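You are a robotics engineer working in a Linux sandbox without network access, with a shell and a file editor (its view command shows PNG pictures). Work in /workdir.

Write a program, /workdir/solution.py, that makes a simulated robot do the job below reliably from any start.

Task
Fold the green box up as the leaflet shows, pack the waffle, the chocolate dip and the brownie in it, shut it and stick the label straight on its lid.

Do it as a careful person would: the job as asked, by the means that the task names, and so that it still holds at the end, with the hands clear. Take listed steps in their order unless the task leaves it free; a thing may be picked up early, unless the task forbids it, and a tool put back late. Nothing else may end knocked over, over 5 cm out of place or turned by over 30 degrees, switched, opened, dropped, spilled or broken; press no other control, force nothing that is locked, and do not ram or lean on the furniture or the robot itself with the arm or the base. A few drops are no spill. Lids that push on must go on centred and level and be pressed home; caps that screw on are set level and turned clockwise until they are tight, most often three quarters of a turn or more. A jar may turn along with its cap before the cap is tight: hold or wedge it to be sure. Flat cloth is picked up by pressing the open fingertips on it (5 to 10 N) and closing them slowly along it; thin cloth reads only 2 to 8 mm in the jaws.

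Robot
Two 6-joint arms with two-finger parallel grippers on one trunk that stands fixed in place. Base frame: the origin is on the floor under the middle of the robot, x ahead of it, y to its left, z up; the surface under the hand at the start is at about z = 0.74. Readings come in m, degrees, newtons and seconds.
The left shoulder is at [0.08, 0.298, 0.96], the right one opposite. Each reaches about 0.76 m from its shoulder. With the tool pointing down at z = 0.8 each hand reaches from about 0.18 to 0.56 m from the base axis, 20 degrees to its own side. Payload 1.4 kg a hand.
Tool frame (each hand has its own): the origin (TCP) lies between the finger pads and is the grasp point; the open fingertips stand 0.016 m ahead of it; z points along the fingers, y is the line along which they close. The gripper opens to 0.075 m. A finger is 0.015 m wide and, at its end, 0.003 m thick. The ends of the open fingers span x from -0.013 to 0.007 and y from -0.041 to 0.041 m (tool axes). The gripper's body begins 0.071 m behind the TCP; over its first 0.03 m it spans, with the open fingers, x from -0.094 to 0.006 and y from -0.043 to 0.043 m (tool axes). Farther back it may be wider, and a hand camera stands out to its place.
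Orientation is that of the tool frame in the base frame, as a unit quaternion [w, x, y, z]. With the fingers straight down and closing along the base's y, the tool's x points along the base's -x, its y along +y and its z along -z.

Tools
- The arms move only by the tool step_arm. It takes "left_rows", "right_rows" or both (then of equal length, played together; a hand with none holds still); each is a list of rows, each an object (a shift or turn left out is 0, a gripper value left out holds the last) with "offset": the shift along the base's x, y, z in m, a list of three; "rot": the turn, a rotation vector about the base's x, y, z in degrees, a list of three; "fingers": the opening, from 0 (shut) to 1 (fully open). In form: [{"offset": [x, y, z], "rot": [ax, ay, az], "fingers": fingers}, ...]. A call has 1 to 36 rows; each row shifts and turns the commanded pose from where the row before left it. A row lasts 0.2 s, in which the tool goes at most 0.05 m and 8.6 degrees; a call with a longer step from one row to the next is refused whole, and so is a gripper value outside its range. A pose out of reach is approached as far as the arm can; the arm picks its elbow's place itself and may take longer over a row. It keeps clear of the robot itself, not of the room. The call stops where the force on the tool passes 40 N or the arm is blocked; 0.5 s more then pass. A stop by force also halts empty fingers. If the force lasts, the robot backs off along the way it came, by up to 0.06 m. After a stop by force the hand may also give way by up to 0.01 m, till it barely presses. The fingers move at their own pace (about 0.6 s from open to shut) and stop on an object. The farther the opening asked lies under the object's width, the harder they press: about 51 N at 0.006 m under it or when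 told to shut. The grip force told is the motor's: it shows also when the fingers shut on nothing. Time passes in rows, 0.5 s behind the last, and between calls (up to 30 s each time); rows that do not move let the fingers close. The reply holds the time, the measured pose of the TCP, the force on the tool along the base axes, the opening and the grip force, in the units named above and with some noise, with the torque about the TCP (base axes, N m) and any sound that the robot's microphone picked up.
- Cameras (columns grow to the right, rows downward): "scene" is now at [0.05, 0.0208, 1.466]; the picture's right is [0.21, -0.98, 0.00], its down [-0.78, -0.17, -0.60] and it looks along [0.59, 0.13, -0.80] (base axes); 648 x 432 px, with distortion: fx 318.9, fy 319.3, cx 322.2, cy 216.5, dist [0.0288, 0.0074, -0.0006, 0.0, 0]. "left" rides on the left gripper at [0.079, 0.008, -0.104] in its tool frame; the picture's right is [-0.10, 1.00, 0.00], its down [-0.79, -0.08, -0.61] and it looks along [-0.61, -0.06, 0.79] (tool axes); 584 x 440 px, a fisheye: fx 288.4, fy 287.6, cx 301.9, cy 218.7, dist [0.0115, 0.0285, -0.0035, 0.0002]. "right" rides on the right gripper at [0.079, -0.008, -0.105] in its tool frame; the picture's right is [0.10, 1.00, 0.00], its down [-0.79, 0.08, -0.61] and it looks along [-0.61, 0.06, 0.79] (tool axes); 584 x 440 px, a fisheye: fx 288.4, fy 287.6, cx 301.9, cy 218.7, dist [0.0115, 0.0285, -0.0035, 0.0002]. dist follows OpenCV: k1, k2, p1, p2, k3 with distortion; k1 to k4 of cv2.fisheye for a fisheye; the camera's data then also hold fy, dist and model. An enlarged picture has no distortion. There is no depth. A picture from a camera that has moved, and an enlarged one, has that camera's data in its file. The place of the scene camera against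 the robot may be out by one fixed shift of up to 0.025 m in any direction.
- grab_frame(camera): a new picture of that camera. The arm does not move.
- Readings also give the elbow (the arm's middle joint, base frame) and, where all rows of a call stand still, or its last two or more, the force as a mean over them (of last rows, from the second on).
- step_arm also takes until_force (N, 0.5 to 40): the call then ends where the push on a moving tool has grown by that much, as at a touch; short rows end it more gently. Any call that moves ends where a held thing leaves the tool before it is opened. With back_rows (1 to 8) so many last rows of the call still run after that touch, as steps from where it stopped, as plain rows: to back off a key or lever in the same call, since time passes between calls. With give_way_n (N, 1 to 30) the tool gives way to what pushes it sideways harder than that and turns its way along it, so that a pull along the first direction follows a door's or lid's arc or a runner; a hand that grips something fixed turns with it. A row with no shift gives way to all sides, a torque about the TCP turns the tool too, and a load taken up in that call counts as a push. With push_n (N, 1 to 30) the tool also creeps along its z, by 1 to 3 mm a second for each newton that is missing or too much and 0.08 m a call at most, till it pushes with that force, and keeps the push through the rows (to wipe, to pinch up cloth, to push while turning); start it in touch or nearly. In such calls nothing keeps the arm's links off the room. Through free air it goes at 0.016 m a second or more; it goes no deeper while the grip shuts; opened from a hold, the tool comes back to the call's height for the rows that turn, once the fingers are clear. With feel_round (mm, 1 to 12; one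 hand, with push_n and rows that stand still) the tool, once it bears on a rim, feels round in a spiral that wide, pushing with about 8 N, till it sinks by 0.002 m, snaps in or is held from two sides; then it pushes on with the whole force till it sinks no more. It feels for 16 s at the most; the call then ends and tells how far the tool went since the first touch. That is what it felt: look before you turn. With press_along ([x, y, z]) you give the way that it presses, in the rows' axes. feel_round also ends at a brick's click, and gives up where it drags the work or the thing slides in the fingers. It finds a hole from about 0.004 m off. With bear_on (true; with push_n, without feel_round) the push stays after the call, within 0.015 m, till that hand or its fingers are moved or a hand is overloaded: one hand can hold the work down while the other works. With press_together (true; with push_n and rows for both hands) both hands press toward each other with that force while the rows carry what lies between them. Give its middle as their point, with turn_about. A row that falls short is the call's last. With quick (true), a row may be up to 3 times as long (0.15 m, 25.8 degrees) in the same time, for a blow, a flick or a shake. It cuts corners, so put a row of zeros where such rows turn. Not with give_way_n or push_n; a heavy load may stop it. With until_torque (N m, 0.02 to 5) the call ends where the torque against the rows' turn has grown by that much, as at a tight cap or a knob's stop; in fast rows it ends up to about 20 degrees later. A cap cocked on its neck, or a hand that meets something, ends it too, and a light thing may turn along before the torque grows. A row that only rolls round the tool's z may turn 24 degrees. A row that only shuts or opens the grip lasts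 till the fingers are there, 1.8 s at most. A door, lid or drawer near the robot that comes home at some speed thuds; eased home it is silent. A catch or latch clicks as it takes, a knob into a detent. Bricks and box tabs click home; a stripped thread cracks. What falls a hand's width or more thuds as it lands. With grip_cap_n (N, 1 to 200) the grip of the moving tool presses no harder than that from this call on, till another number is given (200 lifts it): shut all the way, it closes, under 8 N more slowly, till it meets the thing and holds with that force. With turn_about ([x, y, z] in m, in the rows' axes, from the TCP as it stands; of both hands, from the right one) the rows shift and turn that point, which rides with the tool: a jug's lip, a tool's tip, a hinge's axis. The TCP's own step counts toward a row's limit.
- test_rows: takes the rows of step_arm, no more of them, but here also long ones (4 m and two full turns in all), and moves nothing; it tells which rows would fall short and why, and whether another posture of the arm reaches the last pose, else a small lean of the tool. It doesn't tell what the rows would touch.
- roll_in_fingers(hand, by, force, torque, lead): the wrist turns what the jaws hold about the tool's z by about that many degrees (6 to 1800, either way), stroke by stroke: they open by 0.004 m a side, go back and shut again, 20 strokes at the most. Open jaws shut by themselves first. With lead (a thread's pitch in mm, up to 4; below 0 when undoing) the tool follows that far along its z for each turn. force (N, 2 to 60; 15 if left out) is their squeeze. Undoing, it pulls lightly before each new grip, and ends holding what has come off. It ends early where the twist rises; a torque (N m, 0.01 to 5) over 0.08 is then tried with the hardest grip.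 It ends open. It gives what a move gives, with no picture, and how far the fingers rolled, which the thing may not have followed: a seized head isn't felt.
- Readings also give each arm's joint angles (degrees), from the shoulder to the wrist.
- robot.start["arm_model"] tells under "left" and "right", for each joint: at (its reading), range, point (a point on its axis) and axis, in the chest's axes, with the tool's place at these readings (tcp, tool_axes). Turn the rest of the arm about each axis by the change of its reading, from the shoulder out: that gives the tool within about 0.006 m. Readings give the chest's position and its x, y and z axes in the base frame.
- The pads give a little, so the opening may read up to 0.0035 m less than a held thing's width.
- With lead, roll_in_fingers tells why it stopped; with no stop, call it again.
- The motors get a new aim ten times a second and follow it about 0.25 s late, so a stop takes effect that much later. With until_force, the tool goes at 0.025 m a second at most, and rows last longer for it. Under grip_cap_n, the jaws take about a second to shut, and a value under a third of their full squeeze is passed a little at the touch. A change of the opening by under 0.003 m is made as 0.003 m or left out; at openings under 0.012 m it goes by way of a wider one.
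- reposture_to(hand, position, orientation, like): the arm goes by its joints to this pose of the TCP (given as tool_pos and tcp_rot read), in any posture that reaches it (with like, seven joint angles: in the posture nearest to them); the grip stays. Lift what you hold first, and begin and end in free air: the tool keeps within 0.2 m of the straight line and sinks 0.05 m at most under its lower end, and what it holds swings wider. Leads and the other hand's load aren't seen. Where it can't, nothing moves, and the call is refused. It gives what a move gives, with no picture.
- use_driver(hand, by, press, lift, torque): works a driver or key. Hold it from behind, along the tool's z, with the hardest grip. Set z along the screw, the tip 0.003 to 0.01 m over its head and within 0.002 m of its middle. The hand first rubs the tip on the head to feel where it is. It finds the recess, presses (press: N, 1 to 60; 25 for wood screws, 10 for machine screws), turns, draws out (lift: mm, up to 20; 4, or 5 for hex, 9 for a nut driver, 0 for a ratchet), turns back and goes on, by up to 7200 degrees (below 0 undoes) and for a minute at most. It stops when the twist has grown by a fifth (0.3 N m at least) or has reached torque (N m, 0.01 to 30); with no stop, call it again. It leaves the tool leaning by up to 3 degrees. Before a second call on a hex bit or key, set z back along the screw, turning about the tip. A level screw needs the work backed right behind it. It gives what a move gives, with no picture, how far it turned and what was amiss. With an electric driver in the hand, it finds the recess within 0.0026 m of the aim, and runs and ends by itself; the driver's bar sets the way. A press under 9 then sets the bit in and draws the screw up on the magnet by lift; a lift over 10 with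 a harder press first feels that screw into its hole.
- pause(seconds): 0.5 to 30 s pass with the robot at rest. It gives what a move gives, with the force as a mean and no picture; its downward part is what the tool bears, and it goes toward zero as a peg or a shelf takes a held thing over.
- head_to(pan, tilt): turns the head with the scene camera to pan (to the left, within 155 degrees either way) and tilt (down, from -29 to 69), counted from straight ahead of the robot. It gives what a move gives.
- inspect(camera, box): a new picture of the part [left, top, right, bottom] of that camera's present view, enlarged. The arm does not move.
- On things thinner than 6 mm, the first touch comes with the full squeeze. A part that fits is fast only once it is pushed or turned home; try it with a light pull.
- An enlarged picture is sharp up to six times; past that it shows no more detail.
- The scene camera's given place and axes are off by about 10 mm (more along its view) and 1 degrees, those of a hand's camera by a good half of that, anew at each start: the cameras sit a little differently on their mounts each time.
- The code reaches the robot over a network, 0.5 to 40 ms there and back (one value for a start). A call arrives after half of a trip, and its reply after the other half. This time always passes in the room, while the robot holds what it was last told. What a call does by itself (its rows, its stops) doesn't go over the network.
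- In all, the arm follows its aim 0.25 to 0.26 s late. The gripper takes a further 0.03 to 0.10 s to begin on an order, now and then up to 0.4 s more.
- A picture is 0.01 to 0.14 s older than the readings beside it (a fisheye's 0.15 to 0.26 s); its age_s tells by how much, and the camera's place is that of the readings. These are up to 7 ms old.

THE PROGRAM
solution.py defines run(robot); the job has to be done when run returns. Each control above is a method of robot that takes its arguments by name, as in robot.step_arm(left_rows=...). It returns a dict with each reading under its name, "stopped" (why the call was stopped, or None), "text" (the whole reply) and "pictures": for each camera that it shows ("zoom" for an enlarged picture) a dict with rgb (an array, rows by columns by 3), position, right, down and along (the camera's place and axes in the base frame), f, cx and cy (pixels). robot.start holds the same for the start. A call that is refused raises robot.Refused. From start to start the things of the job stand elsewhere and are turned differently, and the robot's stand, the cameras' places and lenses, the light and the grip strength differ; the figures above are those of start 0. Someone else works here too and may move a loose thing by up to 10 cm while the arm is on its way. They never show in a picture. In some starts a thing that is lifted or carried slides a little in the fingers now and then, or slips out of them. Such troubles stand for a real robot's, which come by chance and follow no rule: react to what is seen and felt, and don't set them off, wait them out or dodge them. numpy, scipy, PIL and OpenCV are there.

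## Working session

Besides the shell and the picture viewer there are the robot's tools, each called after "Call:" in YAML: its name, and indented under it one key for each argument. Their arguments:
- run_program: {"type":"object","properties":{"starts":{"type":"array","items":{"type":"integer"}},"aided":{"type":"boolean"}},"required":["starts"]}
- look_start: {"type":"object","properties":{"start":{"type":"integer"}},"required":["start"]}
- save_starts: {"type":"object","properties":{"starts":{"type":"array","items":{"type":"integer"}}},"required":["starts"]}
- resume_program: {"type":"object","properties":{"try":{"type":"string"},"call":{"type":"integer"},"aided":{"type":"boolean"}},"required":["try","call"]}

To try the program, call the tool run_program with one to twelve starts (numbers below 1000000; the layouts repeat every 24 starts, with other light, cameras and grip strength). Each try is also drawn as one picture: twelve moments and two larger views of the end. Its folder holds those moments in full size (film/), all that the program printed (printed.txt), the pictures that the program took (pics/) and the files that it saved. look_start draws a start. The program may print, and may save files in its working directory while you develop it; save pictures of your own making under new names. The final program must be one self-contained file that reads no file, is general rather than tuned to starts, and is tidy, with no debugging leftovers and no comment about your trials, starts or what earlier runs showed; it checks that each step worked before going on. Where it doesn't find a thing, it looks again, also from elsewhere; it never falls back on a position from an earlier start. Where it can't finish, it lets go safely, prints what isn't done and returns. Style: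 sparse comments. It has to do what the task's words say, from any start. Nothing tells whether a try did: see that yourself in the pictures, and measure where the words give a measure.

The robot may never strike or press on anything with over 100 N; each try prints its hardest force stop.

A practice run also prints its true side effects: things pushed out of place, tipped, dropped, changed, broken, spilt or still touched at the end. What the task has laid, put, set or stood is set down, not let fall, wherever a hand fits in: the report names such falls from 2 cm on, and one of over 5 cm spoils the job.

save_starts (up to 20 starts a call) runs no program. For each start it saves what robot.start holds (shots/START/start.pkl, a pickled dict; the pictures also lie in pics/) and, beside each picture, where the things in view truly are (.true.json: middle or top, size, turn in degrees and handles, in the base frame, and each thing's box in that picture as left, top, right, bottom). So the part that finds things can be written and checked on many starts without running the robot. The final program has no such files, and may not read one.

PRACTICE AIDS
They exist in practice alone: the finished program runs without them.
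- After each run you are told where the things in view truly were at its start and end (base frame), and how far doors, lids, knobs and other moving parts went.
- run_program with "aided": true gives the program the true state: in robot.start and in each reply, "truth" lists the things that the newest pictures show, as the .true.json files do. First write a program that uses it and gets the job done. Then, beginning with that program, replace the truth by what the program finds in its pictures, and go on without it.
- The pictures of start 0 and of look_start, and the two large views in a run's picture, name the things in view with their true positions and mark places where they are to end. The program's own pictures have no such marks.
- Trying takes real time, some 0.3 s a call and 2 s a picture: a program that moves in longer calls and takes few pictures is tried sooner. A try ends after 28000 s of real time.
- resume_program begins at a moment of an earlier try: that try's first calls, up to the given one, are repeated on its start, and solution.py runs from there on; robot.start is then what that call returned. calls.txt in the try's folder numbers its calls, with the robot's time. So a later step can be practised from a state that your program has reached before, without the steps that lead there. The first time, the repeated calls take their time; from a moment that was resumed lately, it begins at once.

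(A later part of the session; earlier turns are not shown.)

Call:
run_program:
  starts: [178,180,181,182,183,184,185,186,187,188,189,190]
  aided: true

```text
start 178: the program ran to its end; ended at 1230 s after 772 calls; force stops 0; side effects: none; picture: runs/094_start178/film.png
truly, at the start (base frame, m): green box middle [0.471, 0.067, 0.741], turned -149.0 degrees; waffle middle [0.503, 0.398, 0.749], turned -54.0 degrees; green box inside top [0.473, 0.064, 0.743], turned -149.0 degrees; chocolate dip middle [0.256, 0.273, 0.748], turned -82.0 degrees; brownie middle [0.369, 0.347, 0.748], turned -104.0 degrees; label middle [0.292, -0.34, 0.815], turned -125.0 degrees; label feeder middle [0.323, -0.362, 0.777], turned -125.0 degrees; green box front wall middle [0.422, 0.149, 0.741], turned to 0.0 degrees (shut 90.0, open 0.0); green box right front ear middle [0.314, 0.082, 0.741], turned to -0.0 degrees (shut 90.0, open 0.0); green box left front ear middle [0.532, 0.214, 0.741], turned to -0.0 degrees (shut 90.0, open 0.0); green box right outer wall middle [0.353, -0.004, 0.741], turned to 0.0 degrees (shut 90.0, open 0.0); green box right lid wing middle [0.469, -0.156, 0.741], turned to 0.0 degrees (shut 90.0, open 0.0); green box right wall top middle [0.321, -0.023, 0.741], turned to 0.0 degrees (shut 90.0, open 0.0); green box right inner wall middle [0.29, -0.042, 0.741], turned to 0.0 degrees (shut 90.0, open 0.0); green box left outer wall middle [0.589, 0.138, 0.741], turned to 0.0 degrees (shut 90.0, open 0.0); green box left wall top middle [0.621, 0.157, 0.741], turned to 0.0 degrees (shut 90.0, open 0.0)
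truly, at the end (base frame, m): brownie middle [0.42, 0.051, 0.751], turned -87.0 degrees; label middle [0.438, 0.0, 0.809], turned -87.0 degrees; label feeder middle [0.323, -0.362, 0.777], turned -125.0 degrees; green box left wall top middle [0.435, 0.118, 0.81], turned to 89.8 degrees (shut 90.0, open 0.0)
truly, parts that move: green box front wall turns from 90 (shut) to 0 (open) degrees: 0 at the start, -0.1 to 162.1 on the way, 89.2 at the end; green box right front ear turns from 90 (shut) to 0 (open) degrees: -0 at the start, -78.9 to 172 on the way, 89.5 at the end; green box left front ear turns from 90 (shut) to 0 (open) degrees: -0 at the start, -78.9 to 172 on the way, 89.5 at the end; green box right outer wall turns from 90 (shut) to 0 (open) degrees: 0 at the start, -0.1 to 90.5 on the way, 89.6 at the end; green box right lid wing turns from 90 (shut) to 0 (open) degrees: 0 at the start, -1.5 to 172 on the way, 89.6 at the end; green box right wall top turns from 90 (shut) to 0 (open) degrees: 0 at the start, -0.2 to 99.3 on the way, 88.5 at the end; green box right inner wall turns from 90 (shut) to 0 (open) degrees: 0 at the start, 0 to 110 on the way, 90.9 at the end; green box left outer wall turns from 90 (shut) to 0 (open) degrees: 0 at the start, -0.2 to 90.5 on the way, 89.6 at the end

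start 180: the program ran to its end; ended at 1305 s after 847 calls; force stops 0; side effects: none; picture: runs/094_start180/film.png
truly, at the start (base frame, m): green box middle [0.416, -0.099, 0.741], turned -109.0 degrees; waffle middle [0.456, 0.343, 0.749], turned 160.0 degrees; green box inside top [0.419, -0.101, 0.743], turned -109.0 degrees; chocolate dip middle [0.369, 0.178, 0.748], turned 71.0 degrees; brownie middle [0.471, 0.228, 0.748], turned -139.0 degrees; label middle [0.6, -0.385, 0.815], turned -108.0 degrees; green box front wall middle [0.325, -0.069, 0.741], turned to 0.0 degrees (shut 90.0, open 0.0); green box right front ear middle [0.286, -0.19, 0.741], turned to -0.0 degrees (shut 90.0, open 0.0); green box right outer wall middle [0.372, -0.229, 0.741], turned to 0.0 degrees (shut 90.0, open 0.0); green box right wall top middle [0.36, -0.265, 0.741], turned to 0.0 degrees (shut 90.0, open 0.0); green box right inner wall middle [0.348, -0.3, 0.741], turned to 0.0 degrees (shut 90.0, open 0.0); green box left front ear middle [0.367, 0.052, 0.741], turned to -0.0 degrees (shut 90.0, open 0.0); green box back wall middle [0.506, -0.13, 0.741], turned to -0.0 degrees (shut 90.0, open 0.0); green box right back ear middle [0.464, -0.25, 0.741], turned to 0.0 degrees (shut 90.0, open 0.0); green box left outer wall middle [0.46, 0.031, 0.741], turned to 0.0 degrees (shut 90.0, open 0.0); green box left wall top middle [0.472, 0.066, 0.741], turned to 0.0 degrees (shut 90.0, open 0.0)
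truly, at the end (base frame, m): chocolate dip middle [0.419, -0.028, 0.753], turned 67.0 degrees; brownie middle [0.416, 0.052, 0.751], turned -88.0 degrees; label middle [0.437, 0.001, 0.809], turned -88.0 degrees; green box left wall top middle [0.433, 0.12, 0.81], turned to 90.2 degrees (shut 90.0, open 0.0)
truly, parts that move: green box front wall turns from 90 (shut) to 0 (open) degrees: 0 at the start, 0 to 162 on the way, 89.2 at the end; green box right front ear turns from 90 (shut) to 0 (open) degrees: -0 at the start, -78.9 to 172 on the way, 89.5 at the end; green box right outer wall turns from 90 (shut) to 0 (open) degrees: 0 at the start, 0 to 90.7 on the way, 89.6 at the end; green box right wall top turns from 90 (shut) to 0 (open) degrees: 0 at the start, 0 to 99.2 on the way, 89.5 at the end; green box right inner wall turns from 90 (shut) to 0 (open) degrees: 0 at the start, 0 to 110.6 on the way, 89.9 at the end; green box left front ear turns from 90 (shut) to 0 (open) degrees: -0 at the start, -78.9 to 172 on the way, 89.5 at the end; green box back wall turns from 90 (shut) to 0 (open) degrees: -0 at the start, -0 to 92.2 on the way, 91.1 at the end; green box right back ear turns from 90 (shut) to 0 (open) degrees: 0 at the start, 0 to 172 on the way, 89.6 at the end

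start 181: the program ran to its end; ended at 1416 s after 914 calls; force stops 1, the hardest at 73 N; side effects: none; picture: runs/094_start181/film.png
truly, at the start (base frame, m): green box middle [0.551, 0.025, 0.741], turned 59.0 degrees; waffle middle [0.537, 0.402, 0.749], turned -91.0 degrees; green box inside top [0.547, 0.027, 0.743], turned 59.0 degrees; chocolate dip middle [0.41, 0.321, 0.748], turned 25.0 degrees; brownie middle [0.736, 0.359, 0.748], turned -4.0 degrees; label middle [0.44, -0.296, 0.815], turned -92.0 degrees; label feeder middle [0.478, -0.297, 0.777], turned -92.0 degrees; green box left inner wall middle [0.441, -0.156, 0.741], turned to 0.0 degrees (shut 90.0, open 0.0); green box left wall top middle [0.46, -0.125, 0.741], turned to 0.0 degrees (shut 90.0, open 0.0); green box left outer wall middle [0.479, -0.093, 0.741], turned to 0.0 degrees (shut 90.0, open 0.0); green box left front ear middle [0.565, -0.133, 0.741], turned to -0.0 degrees (shut 90.0, open 0.0); green box left back ear middle [0.404, -0.036, 0.741], turned to 0.0 degrees (shut 90.0, open 0.0); green box right lid wing middle [0.449, 0.223, 0.741], turned to 0.0 degrees (shut 90.0, open 0.0)
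truly, at the end (base frame, m): brownie middle [0.414, 0.057, 0.751], turned -88.0 degrees; label middle [0.433, 0.004, 0.809], turned -90.0 degrees; label feeder middle [0.478, -0.297, 0.777], turned -92.0 degrees; green box left wall top middle [0.432, 0.126, 0.81], turned to 86.2 degrees (shut 90.0, open 0.0); green box left outer wall middle [0.432, 0.129, 0.776], turned to 89.6 degrees (shut 90.0, open 0.0); green box left inner wall middle [0.432, 0.122, 0.776], turned to 93.1 degrees (shut 90.0, open 0.0); green box left lid wing middle [0.433, 0.118, 0.782], turned to 89.1 degrees (shut 90.0, open 0.0)
truly, parts that move: green box left inner wall turns from 90 (shut) to 0 (open) degrees: 0 at the start, -0.5 to 111.2 on the way, 93.1 at the end; green box left wall top turns from 90 (shut) to 0 (open) degrees: 0 at the start, 0 to 99.3 on the way, 86.2 at the end; green box left outer wall turns from 90 (shut) to 0 (open) degrees: 0 at the start, -0.2 to 90.5 on the way, 89.6 at the end; green box left front ear turns from 90 (shut) to 0 (open) degrees: -0 at the start, -78.9 to 172 on the way, 89.5 at the end; green box left back ear turns from 90 (shut) to 0 (open) degrees: 0 at the start, 0 to 172 on the way, 89.5 at the end; green box right lid wing turns from 90 (shut) to 0 (open) degrees: 0 at the start, -1.8 to 167.3 on the way, 89.1 at the end; green box tuck flap turns from 90 (shut) to 0 (open) degrees: -0 at the start, -0 to 139.3 on the way, 88.5 at the end; green box left lid wing turns from 90 (shut) to 0 (open) degrees: 0 at the start, -6.7 to 168.2 on the way, 89.1 at the end

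start 182: the program ran to its end; ended at 581 s after 483 calls; force stops 0; side effects: none; picture: runs/094_start182/film.png
truly, at the start (base frame, m): green box middle [0.504, -0.05, 0.741], turned 31.0 degrees; waffle middle [0.531, 0.29, 0.749], turned 174.0 degrees; green box inside top [0.502, -0.047, 0.743], turned 31.0 degrees; chocolate dip middle [0.48, 0.394, 0.748], turned -39.0 degrees; brownie middle [0.372, 0.419, 0.748], turned 159.0 degrees; label middle [0.413, -0.37, 0.815], turned -90.0 degrees; green box tuck flap middle [0.36, 0.19, 0.741], turned to -0.0 degrees (shut 90.0, open 0.0); label feeder middle [0.451, -0.37, 0.777], turned -90.0 degrees; green box lid middle [0.406, 0.112, 0.741], turned to -0.0 degrees (shut 90.0, open 0.0); green box right lid wing middle [0.506, 0.173, 0.741], turned to 0.0 degrees (shut 90.0, open 0.0); green box left lid wing middle [0.305, 0.052, 0.741], turned to 0.0 degrees (shut 90.0, open 0.0); green box back wall middle [0.455, 0.032, 0.741], turned to -0.0 degrees (shut 90.0, open 0.0); green box right back ear middle [0.565, 0.097, 0.741], turned to 0.0 degrees (shut 90.0, open 0.0); green box left inner wall middle [0.323, -0.159, 0.741], turned to 0.0 degrees (shut 90.0, open 0.0); green box left front ear middle [0.443, -0.197, 0.741], turned to -0.0 degrees (shut 90.0, open 0.0); green box left back ear middle [0.346, -0.035, 0.741], turned to 0.0 degrees (shut 90.0, open 0.0)
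truly, at the end (base frame, m): green box middle [0.504, -0.05, 0.741], turned 31.0 degrees; waffle middle [0.531, 0.29, 0.749], turned 174.0 degrees; green box inside top [0.502, -0.047, 0.743], turned 31.0 degrees; chocolate dip middle [0.48, 0.394, 0.748], turned -39.0 degrees; brownie middle [0.372, 0.419, 0.748], turned 159.0 degrees; label middle [0.413, -0.37, 0.815], turned -90.0 degrees; label feeder middle [0.451, -0.37, 0.777], turned -90.0 degrees; green box tuck flap middle [0.36, 0.19, 0.741], turned to -0.0 degrees (shut 90.0, open 0.0); green box left inner wall middle [0.323, -0.159, 0.741], turned to 0.0 degrees (shut 90.0, open 0.0); green box left front ear middle [0.443, -0.197, 0.741], turned to -0.0 degrees (shut 90.0, open 0.0); green box left wall top middle [0.354, -0.14, 0.741], turned to 0.0 degrees (shut 90.0, open 0.0)
truly, parts that move: green box tuck flap turns from 90 (shut) to 0 (open) degrees: -0 at the start, -0 to -0 on the way, -0 at the end; green box lid turns from 90 (shut) to 0 (open) degrees: -0 at the start, -0 to -0 on the way, -0 at the end; green box right lid wing turns from 90 (shut) to 0 (open) degrees: 0 at the start, 0 to 0 on the way, 0 at the end; green box left lid wing turns from 90 (shut) to 0 (open) degrees: 0 at the start, 0 to 0 on the way, 0 at the end; green box back wall turns from 90 (shut) to 0 (open) degrees: -0 at the start, -0 to -0 on the way, -0 at the end; green box right back ear turns from 90 (shut) to 0 (open) degrees: 0 at the start, 0 to 0 on the way, 0 at the end; green box left inner wall turns from 90 (shut) to 0 (open) degrees: 0 at the start, 0 to 0 on the way, 0 at the end; green box left front ear turns from 90 (shut) to 0 (open) degrees: -0 at the start, -0 to -0 on the way, -0 at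 the end

start 183: the program ran to its end; ended at 1479 s after 926 calls; force stops 0; side effects: none; picture: runs/094_start183/film.png
truly, at the start (base frame, m): green box middle [0.461, -0.039, 0.741], turned -118.0 degrees; waffle middle [0.745, 0.226, 0.749], turned 78.0 degrees; green box inside top [0.465, -0.041, 0.743], turned -118.0 degrees; chocolate dip middle [0.415, 0.287, 0.748], turned -85.0 degrees; brownie middle [0.294, 0.381, 0.748], turned 167.0 degrees; label middle [0.388, -0.398, 0.815], turned -96.0 degrees; label feeder middle [0.425, -0.402, 0.777], turned -96.0 degrees; green box left front ear middle [0.438, 0.118, 0.741], turned to -0.0 degrees (shut 90.0, open 0.0); green box left inner wall middle [0.56, 0.148, 0.741], turned to 0.0 degrees (shut 90.0, open 0.0); green box left wall top middle [0.543, 0.116, 0.741], turned to 0.0 degrees (shut 90.0, open 0.0); green box left outer wall middle [0.526, 0.083, 0.741], turned to 0.0 degrees (shut 90.0, open 0.0); green box front wall middle [0.377, 0.006, 0.741], turned to 0.0 degrees (shut 90.0, open 0.0); green box right inner wall middle [0.363, -0.226, 0.741], turned to 0.0 degrees (shut 90.0, open 0.0); green box right wall top middle [0.38, -0.193, 0.741], turned to 0.0 degrees (shut 90.0, open 0.0); green box left back ear middle [0.604, 0.03, 0.741], turned to 0.0 degrees (shut 90.0, open 0.0); green box right outer wall middle [0.397, -0.16, 0.741], turned to 0.0 degrees (shut 90.0, open 0.0)
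truly, at the end (base frame, m): green box middle [0.474, 0.019, 0.741], turned -68.0 degrees; waffle middle [0.804, 0.197, 0.749], turned 79.0 degrees; green box inside top [0.477, 0.02, 0.743], turned -68.0 degrees; chocolate dip middle [0.379, 0.448, 0.748], turned -86.0 degrees; brownie middle [0.294, 0.381, 0.748], turned 167.0 degrees; label middle [0.388, -0.398, 0.815], turned -96.0 degrees; label feeder middle [0.425, -0.402, 0.777], turned -96.0 degrees; green box left lid wing middle [0.489, 0.152, 0.87], turned to -1.4 degrees (shut 90.0, open 0.0); green box left wall top middle [0.436, 0.112, 0.81], turned to 90.1 degrees (shut 90.0, open 0.0)
truly, parts that move: green box left front ear turns from 90 (shut) to 0 (open) degrees: -0 at the start, -78.9 to 172 on the way, 89.5 at the end; green box left inner wall turns from 90 (shut) to 0 (open) degrees: 0 at the start, 0 to 111.1 on the way, 89.3 at the end; green box left wall top turns from 90 (shut) to 0 (open) degrees: 0 at the start, -0.2 to 99.4 on the way, 90.1 at the end; green box left outer wall turns from 90 (shut) to 0 (open) degrees: 0 at the start, -0.4 to 90.4 on the way, 89.6 at the end; green box front wall turns from 90 (shut) to 0 (open) degrees: 0 at the start, 0 to 162.1 on the way, 89.2 at the end; green box right inner wall turns from 90 (shut) to 0 (open) degrees: 0 at the start, 0 to 111.4 on the way, 90.6 at the end; green box right wall top turns from 90 (shut) to 0 (open) degrees: 0 at the start, 0 to 99.1 on the way, 88.8 at the end; green box left back ear turns from 90 (shut) to 0 (open) degrees: 0 at the start, 0 to 172 on the way, 89.5 at the end

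start 184: the program ran to its end; ended at 1295 s after 835 calls; force stops 1, the hardest at 40 N; side effects: none; picture: runs/094_start184/film.png
truly, at the start (base frame, m): green box middle [0.481, 0.034, 0.741], turned -150.0 degrees; waffle middle [0.568, 0.347, 0.749], turned -28.0 degrees; green box inside top [0.483, 0.03, 0.743], turned -150.0 degrees; chocolate dip middle [0.375, 0.432, 0.748], turned 8.0 degrees; brownie middle [0.316, 0.316, 0.748], turned 173.0 degrees; label middle [0.313, -0.264, 0.815], turned -103.0 degrees; green box right inner wall middle [0.299, -0.073, 0.741], turned to 0.0 degrees (shut 90.0, open 0.0); green box right wall top middle [0.33, -0.055, 0.741], turned to 0.0 degrees (shut 90.0, open 0.0); green box right outer wall middle [0.363, -0.036, 0.741], turned to 0.0 degrees (shut 90.0, open 0.0); green box right front ear middle [0.324, 0.05, 0.741], turned to -0.0 degrees (shut 90.0, open 0.0); green box right back ear middle [0.419, -0.112, 0.741], turned to 0.0 degrees (shut 90.0, open 0.0); label feeder middle [0.35, -0.273, 0.777], turned -103.0 degrees; green box front wall middle [0.433, 0.116, 0.741], turned to 0.0 degrees (shut 90.0, open 0.0); green box right lid wing middle [0.476, -0.19, 0.741], turned to 0.0 degrees (shut 90.0, open 0.0); green box back wall middle [0.53, -0.049, 0.741], turned to -0.0 degrees (shut 90.0, open 0.0); green box lid middle [0.577, -0.13, 0.741], turned to -0.0 degrees (shut 90.0, open 0.0)
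truly, at the end (base frame, m): brownie middle [0.415, 0.052, 0.751], turned 90.0 degrees; label middle [0.429, -0.006, 0.809], turned -90.0 degrees; label feeder middle [0.35, -0.273, 0.777], turned -103.0 degrees; green box left wall top middle [0.435, 0.117, 0.809], turned to 92.3 degrees (shut 90.0, open 0.0)
truly, parts that move: green box right inner wall turns from 90 (shut) to 0 (open) degrees: 0 at the start, 0 to 111.6 on the way, 91.5 at the end; green box right wall top turns from 90 (shut) to 0 (open) degrees: 0 at the start, 0 to 98.9 on the way, 87.9 at the end; green box right outer wall turns from 90 (shut) to 0 (open) degrees: 0 at the start, -0.2 to 90.7 on the way, 89.6 at the end; green box right front ear turns from 90 (shut) to 0 (open) degrees: -0 at the start, -78.9 to 172 on the way, 89.5 at the end; green box right back ear turns from 90 (shut) to 0 (open) degrees: 0 at the start, 0 to 172 on the way, 89.6 at the end; green box front wall turns from 90 (shut) to 0 (open) degrees: 0 at the start, -0.2 to 162 on the way, 89.2 at the end; green box right lid wing turns from 90 (shut) to 0 (open) degrees: 0 at the start, 0 to 170.1 on the way, 89.1 at the end; green box back wall turns from 90 (shut) to 0 (open) degrees: -0 at the start, -0 to 92.2 on the way, 91.1 at the end

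start 185: the program ran to its end; ended at 1230 s after 785 calls; force stops 0; side effects: none; picture: runs/094_start185/film.png
truly, at the start (base frame, m): green box middle [0.479, -0.018, 0.741], turned -134.0 degrees; waffle middle [0.573, 0.286, 0.749], turned 78.0 degrees; green box inside top [0.482, -0.02, 0.743], turned -134.0 degrees; chocolate dip middle [0.322, 0.403, 0.748], turned 96.0 degrees; brownie middle [0.45, 0.238, 0.748], turned 65.0 degrees; label middle [0.484, -0.41, 0.815], turned -121.0 degrees; green box right front ear middle [0.323, -0.044, 0.741], turned to -0.0 degrees (shut 90.0, open 0.0); green box right inner wall middle [0.332, -0.17, 0.741], turned to 0.0 degrees (shut 90.0, open 0.0); green box right wall top middle [0.358, -0.143, 0.741], turned to 0.0 degrees (shut 90.0, open 0.0); green box right outer wall middle [0.384, -0.116, 0.741], turned to 0.0 degrees (shut 90.0, open 0.0); green box front wall middle [0.411, 0.049, 0.741], turned to 0.0 degrees (shut 90.0, open 0.0); green box right back ear middle [0.459, -0.175, 0.741], turned to 0.0 degrees (shut 90.0, open 0.0); green box left front ear middle [0.5, 0.14, 0.741], turned to -0.0 degrees (shut 90.0, open 0.0); green box back wall middle [0.548, -0.084, 0.741], turned to -0.0 degrees (shut 90.0, open 0.0); green box left outer wall middle [0.575, 0.081, 0.741], turned to 0.0 degrees (shut 90.0, open 0.0); green box right lid wing middle [0.534, -0.234, 0.741], turned to 0.0 degrees (shut 90.0, open 0.0)
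truly, at the end (base frame, m): brownie middle [0.437, 0.037, 0.751], turned 85.0 degrees; label middle [0.455, -0.017, 0.809], turned -96.0 degrees; label feeder middle [0.517, -0.43, 0.777], turned -121.0 degrees
truly, parts that move: green box right front ear turns from 90 (shut) to 0 (open) degrees: -0 at the start, -78.9 to 172 on the way, 89.5 at the end; green box right inner wall turns from 90 (shut) to 0 (open) degrees: 0 at the start, 0 to 111.2 on the way, 91.9 at the end; green box right wall top turns from 90 (shut) to 0 (open) degrees: 0 at the start, 0 to 92.9 on the way, 87.5 at the end; green box right outer wall turns from 90 (shut) to 0 (open) degrees: 0 at the start, -0.1 to 91.3 on the way, 89.6 at the end; green box front wall turns from 90 (shut) to 0 (open) degrees: 0 at the start, 0 to 162.1 on the way, 89.2 at the end; green box right back ear turns from 90 (shut) to 0 (open) degrees: 0 at the start, 0 to 172 on the way, 89.6 at the end; green box left front ear turns from 90 (shut) to 0 (open) degrees: -0 at the start, -78.9 to 172 on the way, 89.5 at the end; green box back wall turns from 90 (shut) to 0 (open) degrees: -0 at the start, -0 to 91.7 on the way, 91.1 at the end

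start 186: the program ran to its end; ended at 1565 s after 1012 calls; force stops 0; side effects: none; picture: runs/094_start186/film.png
truly, at the start (base frame, m): green box middle [0.403, 0.075, 0.741], turned -122.0 degrees; waffle middle [0.64, 0.273, 0.749], turned -68.0 degrees; green box inside top [0.407, 0.073, 0.743], turned -122.0 degrees; chocolate dip middle [0.495, 0.377, 0.748], turned 37.0 degrees; brownie middle [0.392, 0.342, 0.748], turned 45.0 degrees; label middle [0.479, -0.347, 0.815], turned -115.0 degrees; green box right wall top middle [0.31, -0.073, 0.741], turned to 0.0 degrees (shut 90.0, open 0.0); green box right inner wall middle [0.291, -0.104, 0.741], turned to 0.0 degrees (shut 90.0, open 0.0); green box right outer wall middle [0.33, -0.042, 0.741], turned to 0.0 degrees (shut 90.0, open 0.0); green box right front ear middle [0.256, 0.017, 0.741], turned to -0.0 degrees (shut 90.0, open 0.0); green box right back ear middle [0.415, -0.083, 0.741], turned to 0.0 degrees (shut 90.0, open 0.0); green box left front ear middle [0.391, 0.233, 0.741], turned to -0.0 degrees (shut 90.0, open 0.0); green box front wall middle [0.323, 0.126, 0.741], turned to 0.0 degrees (shut 90.0, open 0.0); green box back wall middle [0.484, 0.024, 0.741], turned to -0.0 degrees (shut 90.0, open 0.0); green box right lid wing middle [0.502, -0.126, 0.741], turned to 0.0 degrees (shut 90.0, open 0.0); green box left outer wall middle [0.477, 0.191, 0.741], turned to 0.0 degrees (shut 90.0, open 0.0)
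truly, at the end (base frame, m): brownie middle [0.439, 0.046, 0.751], turned 83.0 degrees; label middle [0.446, -0.013, 0.809], turned -97.0 degrees; label feeder middle [0.513, -0.363, 0.777], turned -115.0 degrees
truly, parts that move: green box right wall top turns from 90 (shut) to 0 (open) degrees: 0 at the start, -0.2 to 91.6 on the way, 90.3 at the end; green box right inner wall turns from 90 (shut) to 0 (open) degrees: 0 at the start, 0 to 112.5 on the way, 89.1 at the end; green box right outer wall turns from 90 (shut) to 0 (open) degrees: 0 at the start, 0 to 90.9 on the way, 89.6 at the end; green box right front ear turns from 90 (shut) to 0 (open) degrees: -0 at the start, -78.9 to 172 on the way, 89.5 at the end; green box right back ear turns from 90 (shut) to 0 (open) degrees: 0 at the start, 0 to 172 on the way, 89.6 at the end; green box left front ear turns from 90 (shut) to 0 (open) degrees: -0 at the start, -78.9 to 172 on the way, 89.5 at the end; green box front wall turns from 90 (shut) to 0 (open) degrees: 0 at the start, 0 to 161.9 on the way, 89.2 at the end; green box back wall turns from 90 (shut) to 0 (open) degrees: -0 at the start, -0 to 92.2 on the way, 91.1 at the end

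start 187: the program ran to its end; ended at 1337 s after 852 calls; force stops 1, the hardest at 40 N; side effects: none; picture: runs/094_start187/film.png
truly, at the start (base frame, m): green box middle [0.455, -0.081, 0.741], turned -119.0 degrees; waffle middle [0.627, 0.272, 0.749], turned 133.0 degrees; green box inside top [0.458, -0.083, 0.743], turned -119.0 degrees; chocolate dip middle [0.495, 0.284, 0.748], turned 61.0 degrees; brownie middle [0.396, 0.412, 0.748], turned 42.0 degrees; label middle [0.522, -0.446, 0.815], turned -98.0 degrees; green box left front ear middle [0.434, 0.076, 0.741], turned to -0.0 degrees (shut 90.0, open 0.0); green box right inner wall middle [0.353, -0.266, 0.741], turned to 0.0 degrees (shut 90.0, open 0.0); green box front wall middle [0.372, -0.035, 0.741], turned to 0.0 degrees (shut 90.0, open 0.0); green box right wall top middle [0.37, -0.234, 0.741], turned to 0.0 degrees (shut 90.0, open 0.0); label feeder middle [0.56, -0.452, 0.777], turned -98.0 degrees; green box right outer wall middle [0.389, -0.201, 0.741], turned to 0.0 degrees (shut 90.0, open 0.0); green box left outer wall middle [0.521, 0.039, 0.741], turned to 0.0 degrees (shut 90.0, open 0.0); green box left wall top middle [0.539, 0.072, 0.741], turned to 0.0 degrees (shut 90.0, open 0.0); green box left inner wall middle [0.557, 0.104, 0.741], turned to 0.0 degrees (shut 90.0, open 0.0); green box right back ear middle [0.476, -0.238, 0.741], turned to 0.0 degrees (shut 90.0, open 0.0)
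truly, at the end (base frame, m): green box middle [0.438, 0.024, 0.741], turned -89.0 degrees; brownie middle [0.418, 0.062, 0.751], turned 91.0 degrees; label middle [0.435, 0.007, 0.809], turned -88.0 degrees; label feeder middle [0.56, -0.452, 0.777], turned -98.0 degrees; green box left wall top middle [0.436, 0.124, 0.81], turned to 86.6 degrees (shut 90.0, open 0.0)
truly, parts that move: green box left front ear turns from 90 (shut) to 0 (open) degrees: -0 at the start, -78.9 to 172 on the way, 89.5 at the end; green box right inner wall turns from 90 (shut) to 0 (open) degrees: 0 at the start, 0 to 111 on the way, 91.6 at the end; green box front wall turns from 90 (shut) to 0 (open) degrees: 0 at the start, 0 to 162 on the way, 89.2 at the end; green box right wall top turns from 90 (shut) to 0 (open) degrees: 0 at the start, -0.1 to 96.3 on the way, 87.8 at the end; green box right outer wall turns from 90 (shut) to 0 (open) degrees: 0 at the start, 0 to 90.9 on the way, 89.6 at the end; green box left outer wall turns from 90 (shut) to 0 (open) degrees: 0 at the start, -0.3 to 90.5 on the way, 89.6 at the end; green box left wall top turns from 90 (shut) to 0 (open) degrees: 0 at the start, -0.2 to 99.2 on the way, 86.6 at the end; green box left inner wall turns from 90 (shut) to 0 (open) degrees: 0 at the start, 0 to 111.3 on the way, 92.8 at the end

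start 188: the program ran to its end; ended at 1101 s after 676 calls; force stops 0; side effects: none; picture: runs/094_start188/film.png
truly, at the start (base frame, m): green box middle [0.415, 0.036, 0.741], turned -92.0 degrees; waffle middle [0.603, 0.291, 0.749], turned -44.0 degrees; green box inside top [0.419, 0.036, 0.743], turned -92.0 degrees; chocolate dip middle [0.418, 0.469, 0.748], turned -27.0 degrees; brownie middle [0.407, 0.344, 0.748], turned 55.0 degrees; label middle [0.425, -0.359, 0.815], turned -114.0 degrees; green box left front ear middle [0.325, 0.167, 0.741], turned to -0.0 degrees (shut 90.0, open 0.0); label feeder middle [0.459, -0.375, 0.777], turned -114.0 degrees; green box left inner wall middle [0.423, 0.248, 0.741], turned to 0.0 degrees (shut 90.0, open 0.0); green box left wall top middle [0.421, 0.211, 0.741], turned to 0.0 degrees (shut 90.0, open 0.0); green box left outer wall middle [0.42, 0.174, 0.741], turned to 0.0 degrees (shut 90.0, open 0.0); green box front wall middle [0.319, 0.04, 0.741], turned to 0.0 degrees (shut 90.0, open 0.0); green box left back ear middle [0.514, 0.16, 0.741], turned to 0.0 degrees (shut 90.0, open 0.0); green box right inner wall middle [0.407, -0.175, 0.741], turned to 0.0 degrees (shut 90.0, open 0.0); green box right wall top middle [0.408, -0.139, 0.741], turned to 0.0 degrees (shut 90.0, open 0.0); green box back wall middle [0.51, 0.033, 0.741], turned to -0.0 degrees (shut 90.0, open 0.0)
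truly, at the end (base frame, m): brownie middle [0.41, 0.057, 0.751], turned 90.0 degrees; label middle [0.429, 0.0, 0.809], turned -91.0 degrees; label feeder middle [0.459, -0.375, 0.777], turned -114.0 degrees; green box left wall top middle [0.43, 0.123, 0.81], turned to 88.2 degrees (shut 90.0, open 0.0); green box left outer wall middle [0.43, 0.126, 0.776], turned to 89.6 degrees (shut 90.0, open 0.0)
truly, parts that move: green box left front ear turns from 90 (shut) to 0 (open) degrees: -0 at the start, -78.9 to 172 on the way, 89.5 at the end; green box left inner wall turns from 90 (shut) to 0 (open) degrees: 0 at the start, 0 to 108.2 on the way, 91.2 at the end; green box left wall top turns from 90 (shut) to 0 (open) degrees: 0 at the start, -0.2 to 99 on the way, 88.2 at the end; green box left outer wall turns from 90 (shut) to 0 (open) degrees: 0 at the start, -1.3 to 90.5 on the way, 89.6 at the end; green box front wall turns from 90 (shut) to 0 (open) degrees: 0 at the start, 0 to 162.1 on the way, 89.2 at the end; green box left back ear turns from 90 (shut) to 0 (open) degrees: 0 at the start, 0 to 172 on the way, 89.5 at the end; green box right inner wall turns from 90 (shut) to 0 (open) degrees: 0 at the start, -0.3 to 112 on the way, 90.5 at the end; green box right wall top turns from 90 (shut) to 0 (open) degrees: 0 at the start, 0 to 91.6 on the way, 88.9 at the end

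start 189: the program ran to its end; ended at 1230 s after 762 calls; force stops 0; side effects: none; picture: runs/094_start189/film.png
truly, at the start (base frame, m): green box middle [0.441, -0.03, 0.741], turned -90.0 degrees; waffle middle [0.589, 0.225, 0.749], turned 52.0 degrees; green box inside top [0.445, -0.03, 0.743], turned -90.0 degrees; chocolate dip middle [0.644, 0.346, 0.748], turned 47.0 degrees; brownie middle [0.511, 0.361, 0.748], turned 21.0 degrees; label middle [0.632, -0.367, 0.815], turned -75.0 degrees; green box right front ear middle [0.347, -0.157, 0.741], turned to -0.0 degrees (shut 90.0, open 0.0); green box front wall middle [0.346, -0.03, 0.741], turned to 0.0 degrees (shut 90.0, open 0.0); green box right outer wall middle [0.441, -0.167, 0.741], turned to 0.0 degrees (shut 90.0, open 0.0); green box right wall top middle [0.441, -0.205, 0.741], turned to 0.0 degrees (shut 90.0, open 0.0); green box left front ear middle [0.347, 0.098, 0.741], turned to -0.0 degrees (shut 90.0, open 0.0); green box right inner wall middle [0.441, -0.241, 0.741], turned to 0.0 degrees (shut 90.0, open 0.0); green box left outer wall middle [0.441, 0.108, 0.741], turned to 0.0 degrees (shut 90.0, open 0.0); green box right back ear middle [0.536, -0.157, 0.741], turned to 0.0 degrees (shut 90.0, open 0.0); green box back wall middle [0.537, -0.03, 0.741], turned to -0.0 degrees (shut 90.0, open 0.0); green box left wall top middle [0.441, 0.145, 0.741], turned to 0.0 degrees (shut 90.0, open 0.0)
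truly, at the end (base frame, m): brownie middle [0.425, 0.047, 0.751], turned -95.0 degrees; label middle [0.439, -0.005, 0.809], turned -95.0 degrees; green box left wall top middle [0.45, 0.11, 0.809], turned to 91.6 degrees (shut 90.0, open 0.0)
truly, parts that move: green box right front ear turns from 90 (shut) to 0 (open) degrees: -0 at the start, -78.9 to 172 on the way, 89.5 at the end; green box front wall turns from 90 (shut) to 0 (open) degrees: 0 at the start, 0 to 162 on the way, 89.2 at the end; green box right outer wall turns from 90 (shut) to 0 (open) degrees: 0 at the start, 0 to 90.6 on the way, 89.6 at the end; green box right wall top turns from 90 (shut) to 0 (open) degrees: 0 at the start, 0 to 99.2 on the way, 91.3 at the end; green box left front ear turns from 90 (shut) to 0 (open) degrees: -0 at the start, -78.9 to 172 on the way, 89.5 at the end; green box right inner wall turns from 90 (shut) to 0 (open) degrees: 0 at the start, 0 to 112.8 on the way, 88.1 at the end; green box left outer wall turns from 90 (shut) to 0 (open) degrees: 0 at the start, -0.2 to 90.5 on the way, 89.6 at the end; green box right back ear turns from 90 (shut) to 0 (open) degrees: 0 at the start, 0 to 172 on the way, 89.6 at the end

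start 190: the program ran to its end; ended at 1269 s after 814 calls; force stops 2, the hardest at 40 N; side effects: none; picture: runs/094_start190/film.png
truly, at the start (base frame, m): green box middle [0.455, -0.012, 0.741], turned -149.0 degrees; waffle middle [0.585, 0.254, 0.749], turned 130.0 degrees; green box inside top [0.457, -0.016, 0.743], turned -149.0 degrees; chocolate dip middle [0.43, 0.383, 0.748], turned -61.0 degrees; brownie middle [0.332, 0.295, 0.748], turned -67.0 degrees; label middle [0.341, -0.365, 0.815], turned -90.0 degrees; green box right wall top middle [0.305, -0.102, 0.741], turned to 0.0 degrees (shut 90.0, open 0.0); green box right outer wall middle [0.337, -0.083, 0.741], turned to 0.0 degrees (shut 90.0, open 0.0); green box right inner wall middle [0.273, -0.121, 0.741], turned to 0.0 degrees (shut 90.0, open 0.0); green box right back ear middle [0.394, -0.158, 0.741], turned to 0.0 degrees (shut 90.0, open 0.0); green box right front ear middle [0.297, 0.003, 0.741], turned to -0.0 degrees (shut 90.0, open 0.0); green box back wall middle [0.504, -0.094, 0.741], turned to -0.0 degrees (shut 90.0, open 0.0); green box right lid wing middle [0.452, -0.236, 0.741], turned to 0.0 degrees (shut 90.0, open 0.0); green box front wall middle [0.406, 0.07, 0.741], turned to 0.0 degrees (shut 90.0, open 0.0); label feeder middle [0.379, -0.365, 0.777], turned -90.0 degrees; green box left front ear middle [0.516, 0.134, 0.741], turned to -0.0 degrees (shut 90.0, open 0.0)
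truly, at the end (base frame, m): brownie middle [0.414, 0.045, 0.751], turned -90.0 degrees; label middle [0.434, -0.012, 0.809], turned -92.0 degrees; label feeder middle [0.379, -0.365, 0.777], turned -90.0 degrees; green box left wall top middle [0.434, 0.113, 0.81], turned to 89.4 degrees (shut 90.0, open 0.0); green box left front ear middle [0.4, 0.113, 0.775], turned to 89.5 degrees (shut 90.0, open 0.0)
truly, parts that move: green box right wall top turns from 90 (shut) to 0 (open) degrees: 0 at the start, 0 to 99 on the way, 92.8 at the end; green box right outer wall turns from 90 (shut) to 0 (open) degrees: 0 at the start, 0 to 90.5 on the way, 89.6 at the end; green box right inner wall turns from 90 (shut) to 0 (open) degrees: 0 at the start, 0 to 110.8 on the way, 86.6 at the end; green box right back ear turns from 90 (shut) to 0 (open) degrees: 0 at the start, 0 to 172 on the way, 89.6 at the end; green box right front ear turns from 90 (shut) to 0 (open) degrees: -0 at the start, -78.9 to 172 on the way, 89.5 at the end; green box back wall turns from 90 (shut) to 0 (open) degrees: -0 at the start, -0 to 92.2 on the way, 91.1 at the end; green box right lid wing turns from 90 (shut) to 0 (open) degrees: 0 at the start, -0.1 to 166.3 on the way, 90.2 at the end; green box front wall turns from 90 (shut) to 0 (open) degrees: 0 at the start, 0 to 162 on the way, 89.2 at the end
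```

```bash
cd /workdir && cp final_092.py solution.py; cp -r src src_bak_094; grep -E "TROUBLE|GAVE UP|Traceback|trying|STOPPED|DONE" runs/094_start*/log.txt | sed 's/runs.094_start//; s/.log.txt//' | grep -v "left the tool" | cut -c1-220; cat runs/094_start182/log.txt | cut -c1-200 | head -30; ls runs/094_start182 runs/094_start182/pics | head -30
```

```text
178:[771] DONE
180:[846] DONE
181:[638] STOPPED stopped in row 2 (left hand): the force on the tool passed its limit at 73 N (the readings are from after the stop); the commanded pose is now the measured one
181:[638] trying stopped in row 2 (left hand): the force on the tool passed its limit at 73 N (the readings are from after the stop); the commanded pose is now the measured one
181:[913] DONE
182:[161] TROUBLE the flat box was not found ['persist', 'get_bearings', 'calibrate']
182:[322] TROUBLE the flat box was not found ['persist', 'get_bearings', 'calibrate']
182:[483] TROUBLE the flat box was not found ['persist', 'get_bearings', 'calibrate']
182:[483] GAVE UP the flat box was not found
183:[574] trying a place is out of the left arm's reach
183:[586] trying a place is out of the left arm's reach
183:[596] trying a place is out of the left arm's reach
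183:[608] trying a place is out of the left arm's reach
183:[620] trying a place is out of the left arm's reach
183:[631] TROUBLE the waffle is not in the box ['persist', 'pack_food']
183:[657] trying a place is out of the left arm's reach
183:[669] trying a place is out of the left arm's reach
183:[681] trying a place is out of the left arm's reach
183:[735] trying a place is out of the left arm's reach
183:[745] trying a place is out of the left arm's reach
183:[755] trying a place is out of the left arm's reach
183:[765] trying a place is out of the left arm's reach
183:[774] TROUBLE the waffle is not in the box ['persist', 'pack_food']
183:[788] trying a place is out of the left arm's reach
183:[839] trying a place is out of the left arm's reach
183:[851] trying a place is out of the left arm's reach
183:[863] trying a place is out of the left arm's reach
183:[875] trying a place is out of the left arm's reach
183:[887] trying a place is out of the left arm's reach
183:[899] trying a place is out of the left arm's reach
183:[909] trying a place is out of the left arm's reach
183:[918] TROUBLE the waffle is not in the box ['persist', 'pack_food']
183:[925] GAVE UP the waffle is not in the box
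184:[187] STOPPED stopped in row 6 (right hand): the force on the tool passed its limit at 40 N (the readings are from after the stop); the commanded pose is now the measured one
184:[188] trying stopped in row 6 (right hand): the force on the tool passed its limit at 40 N (the readings are from after the stop); the commanded pose is now the measured one
184:[834] DONE
185:[784] DONE
186:[1011] DONE
187:[208] STOPPED stopped in row 6 (right hand): the force on the tool passed its limit at 40 N (the readings are from after the stop); the commanded pose is now the measured one
187:[209] trying stopped in row 6 (right hand): the force on the tool passed its limit at 40 N (the readings are from after the stop); the commanded pose is now the measured one
187:[851] DONE
188:[675] DONE
189:[761] DONE
190:[92] STOPPED stopped in row 4 (left hand): the force on the tool passed its limit at 40 N (the readings are from after the stop); the commanded pose is now the measured one
190:[92] trying stopped in row 4 (left hand): the force on the tool passed its limit at 40 N (the readings are from after the stop); the commanded pose is now the measured one
190:[206] STOPPED stopped in row 6 (right hand): the force on the tool passed its limit at 40 N (the readings are from after the stop); the commanded pose is now the measured one
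190:[207] trying stopped in row 6 (right hand): the force on the tool passed its limit at 40 N (the readings are from after the stop); the commanded pose is now the measured one
190:[813] DONE
[0] == get_bearings cpu 1
[41] sights [1, 9]
[81] sights [1, 9]
[121] sights [3, 9]
[161] sights [1, 9]
[161] TROUBLE the flat box was not found ['persist', 'get_bearings', 'calibrate']
[202] sights [1, 9]
[242] sights [1, 9]
[282] sights [1, 9]
[322] sights [1, 9]
[322] TROUBLE the flat box was not found ['persist', 'get_bearings', 'calibrate']
[363] sights [2, 9]
[403] sights [1, 9]
[443] sights [1, 9]
[483] sights [0, 9]
[483] TROUBLE the flat box was not found ['persist', 'get_bearings', 'calibrate']
[483] GAVE UP the flat box was not found
[483] CKPT end call 483
runs/094_start182:
calls.txt
ck_end.pkl
film
film.png
log.txt
moves.pkl
pics
printed.txt
solution.py

runs/094_start182/pics:
000_left.json
000_left.png
000_right.json
000_right.png
000_scene.json
000_scene.png
003_scene.json
003_scene.png
005_left.json
005_left.png
008_left.json
008_left.png
010_left.json
010_left.png
012_left.json
012_left.png
015_left.json
015_left.png
```

```bash
cd /workdir && sed -n 1,70p src/30_calib.py; cat runs/094_start182/pics/005_left.json; ls runs/094_start182/pics/*.png | head -24 | xargs -n1 basename | tr '\n' ' '; python3 - <<'P'
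from PIL import Image
import glob
fs=sorted(glob.glob('/workdir/runs/094_start182/pics/*_left.png'))[1:7]+sorted(glob.glob('/workdir/runs/094_start182/pics/*_right.png'))[1:3]+['/workdir/runs/094_start182/pics/003_scene.png']
o=Image.new('RGB',(438*3,330*3))
for k,f in enumerate(fs): o.paste(Image.open(f).convert('RGB').resize((438,330)),(438*(k%3),330*(k//3)))
o.save('/workdir/tmp/out.jpg',quality=88)
P
```

```text
# ---------------------------------------------------------------- finding the blank, calibrating

def square(size):
    return np.ones((size, size), np.uint8)


def find_shape(view, layer, z, outlines, turns, where=None, against=None, cell=0.003):
    """How well these outlines match the layer at their best place on the plane z, and that place on the table.

    The layer should be 1 within them and 0 round them, or within the outlines `against`."""
    def drawn(polygons, yaw):
        shape = np.zeros((2 * half + 1,) * 2, np.uint8)
        for P in polygons:
            cv2.fillPoly(shape, [np.round(((P @ rz(yaw).T)[:, :2] / cell + half) * 8).astype(np.int32)], 1, shift=3)
        return shape.astype(np.float32)

    half = int(np.linalg.norm(np.concatenate(outlines), axis=1).max() / cell) + 5
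    xs, ys = np.meshgrid(np.arange(0.05, 1.05, cell), np.arange(-0.7, 0.8, cell))
    P = np.stack([xs, ys, 0 * xs + z], -1)
    pixels = view.project(P)
    seen = (view.sample(layer, pixels) * view.within(pixels)).astype(np.float32)
    allowed, found = np.uint8(where(P) if where else xs > 0), []
    for yaw in turns:
        shape = drawn(outlines, yaw)
        stencil = shape - (drawn(against, yaw) if against else cv2.dilate(shape, square(7)) - shape)
        _, most, _, (col, row) = cv2.minMaxLoc(cv2.filter2D(seen, -1, stencil / shape.sum(), borderType=cv2.BORDER_CONSTANT), allowed)
        found.append((most, pose([xs[row, col], ys[row, col], TABLE], rz(yaw))))
    return max(found, key=lambda f: f[0])


def find_blank(view):
    """Rough pose of the flat blank."""
    outlines = [panel[3] for panel in PANELS.values()]
    return raised(find_shape(view, np.float32(view.greenness > 0.15), TABLE, outlines, range(0, 360, 4), cell=0.005)[1], CARD)


def outline_points(view, T, B, reach):
    """Where the blank's outline shows in the picture, near where it is expected."""
    P = apply(B, EDGE_POINT[EDGE_OPEN])
    p = view.project(P, T)
    along = view.project(P + 1e-3 * EDGE_ALONG[EDGE_OPEN] @ B[:3, :3].T, T) - p
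    outward = view.project(P + 1e-3 * EDGE_OUT[EDGE_OPEN] @ B[:3, :3].T, T) - p
    n = np.c_[-along[:, 1], along[:, 0]] / (np.linalg.norm(along, axis=1, keepdims=True) + 1e-9)
    n *= np.sign(np.sum(n * outward, 1))[:, None]
    s = np.arange(-reach - 3, reach + 3.01, 0.5)
    scan = p[:, None] + n[:, None] * s[None, :, None]
    green, hue, light = (view.sample(layer, scan) for layer in (view.green, view.greenness, view.light))
    fall = green[:, 4:-8] - green[:, 8:-4]
    onto_table = (hue[:, :-12] > 0.15) & (hue[:, 12:] < 0.12) & (light[:, 12:] > 0.75 * light[:, :-12])
    i = np.argmax(fall * onto_table, 1)
    k = np.arange(len(P))
    good = (fall[k, i] > 5) & onto_table[k, i] & view.within(p, 6) & (i > 0) & (i < fall.shape[1] - 1)
    i = np.clip(i, 1, fall.shape[1] - 2)
    a, b, c = fall[k, i - 1], fall[k, i], fall[k, i + 1]
    offset = s[6:-6][i] + 0.5 * np.clip(0.5 * (a - c) / np.minimum(a - 2 * b + c, -1e-6), -1, 1)
    return EDGE_POINT[EDGE_OPEN][good], (p + n * offset[:, None])[good], n[good]


def camera_from_blank(view, B, reaches=(30, 20, 10, 5, 3, 2)):
    """The camera's pose in the blank's frame, or None."""
    T = view.T
    for reach in reaches:
        P, seen, n = outline_points(view, T, B, reach)
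        if len(P) < 60:
            return None
        P = apply(B, P)
        fit = least_squares(lambda x: np.r_[np.sum((view.project(P, nudge(T, x)) - seen) * n, 1), x * reach * 4],
                            np.zeros(6), loss="cauchy", f_scale=max(0.5, reach / 5), x_scale=[1, 1, 1, 4, 4, 4])
        T = nudge(T, fit.x)
    return inv(B) @ T if len(P) > 120 and np.median(np.abs(fit.fun)) < 0.35 else None
{"position": [0.3142, -0.1063, 0.9584], "right": [-0.7823, 0.4755, -0.4023], "down": [0.0553, 0.6963, 0.7156], "along": [0.6205, 0.5376, -0.5711], "f": 288.4, "cx": 301.9, "cy": 218.7, "fy": 287.6, "dist": [0.0115, 0.0285, -0.0035, 0.0002], "model": "fisheye", "age_s": 0.19}000_left.png 000_right.png 000_scene.png 003_scene.png 005_left.png 008_left.png 010_left.png 012_left.png 015_left.png 017_left.png 019_left.png 022_left.png 024_left.png 028_right.png 031_right.png 033_right.png 035_right.png 038_right.png 040_right.png 042_right.png 045_right.png 047_right.png 051_scene.png 053_left.png 
```

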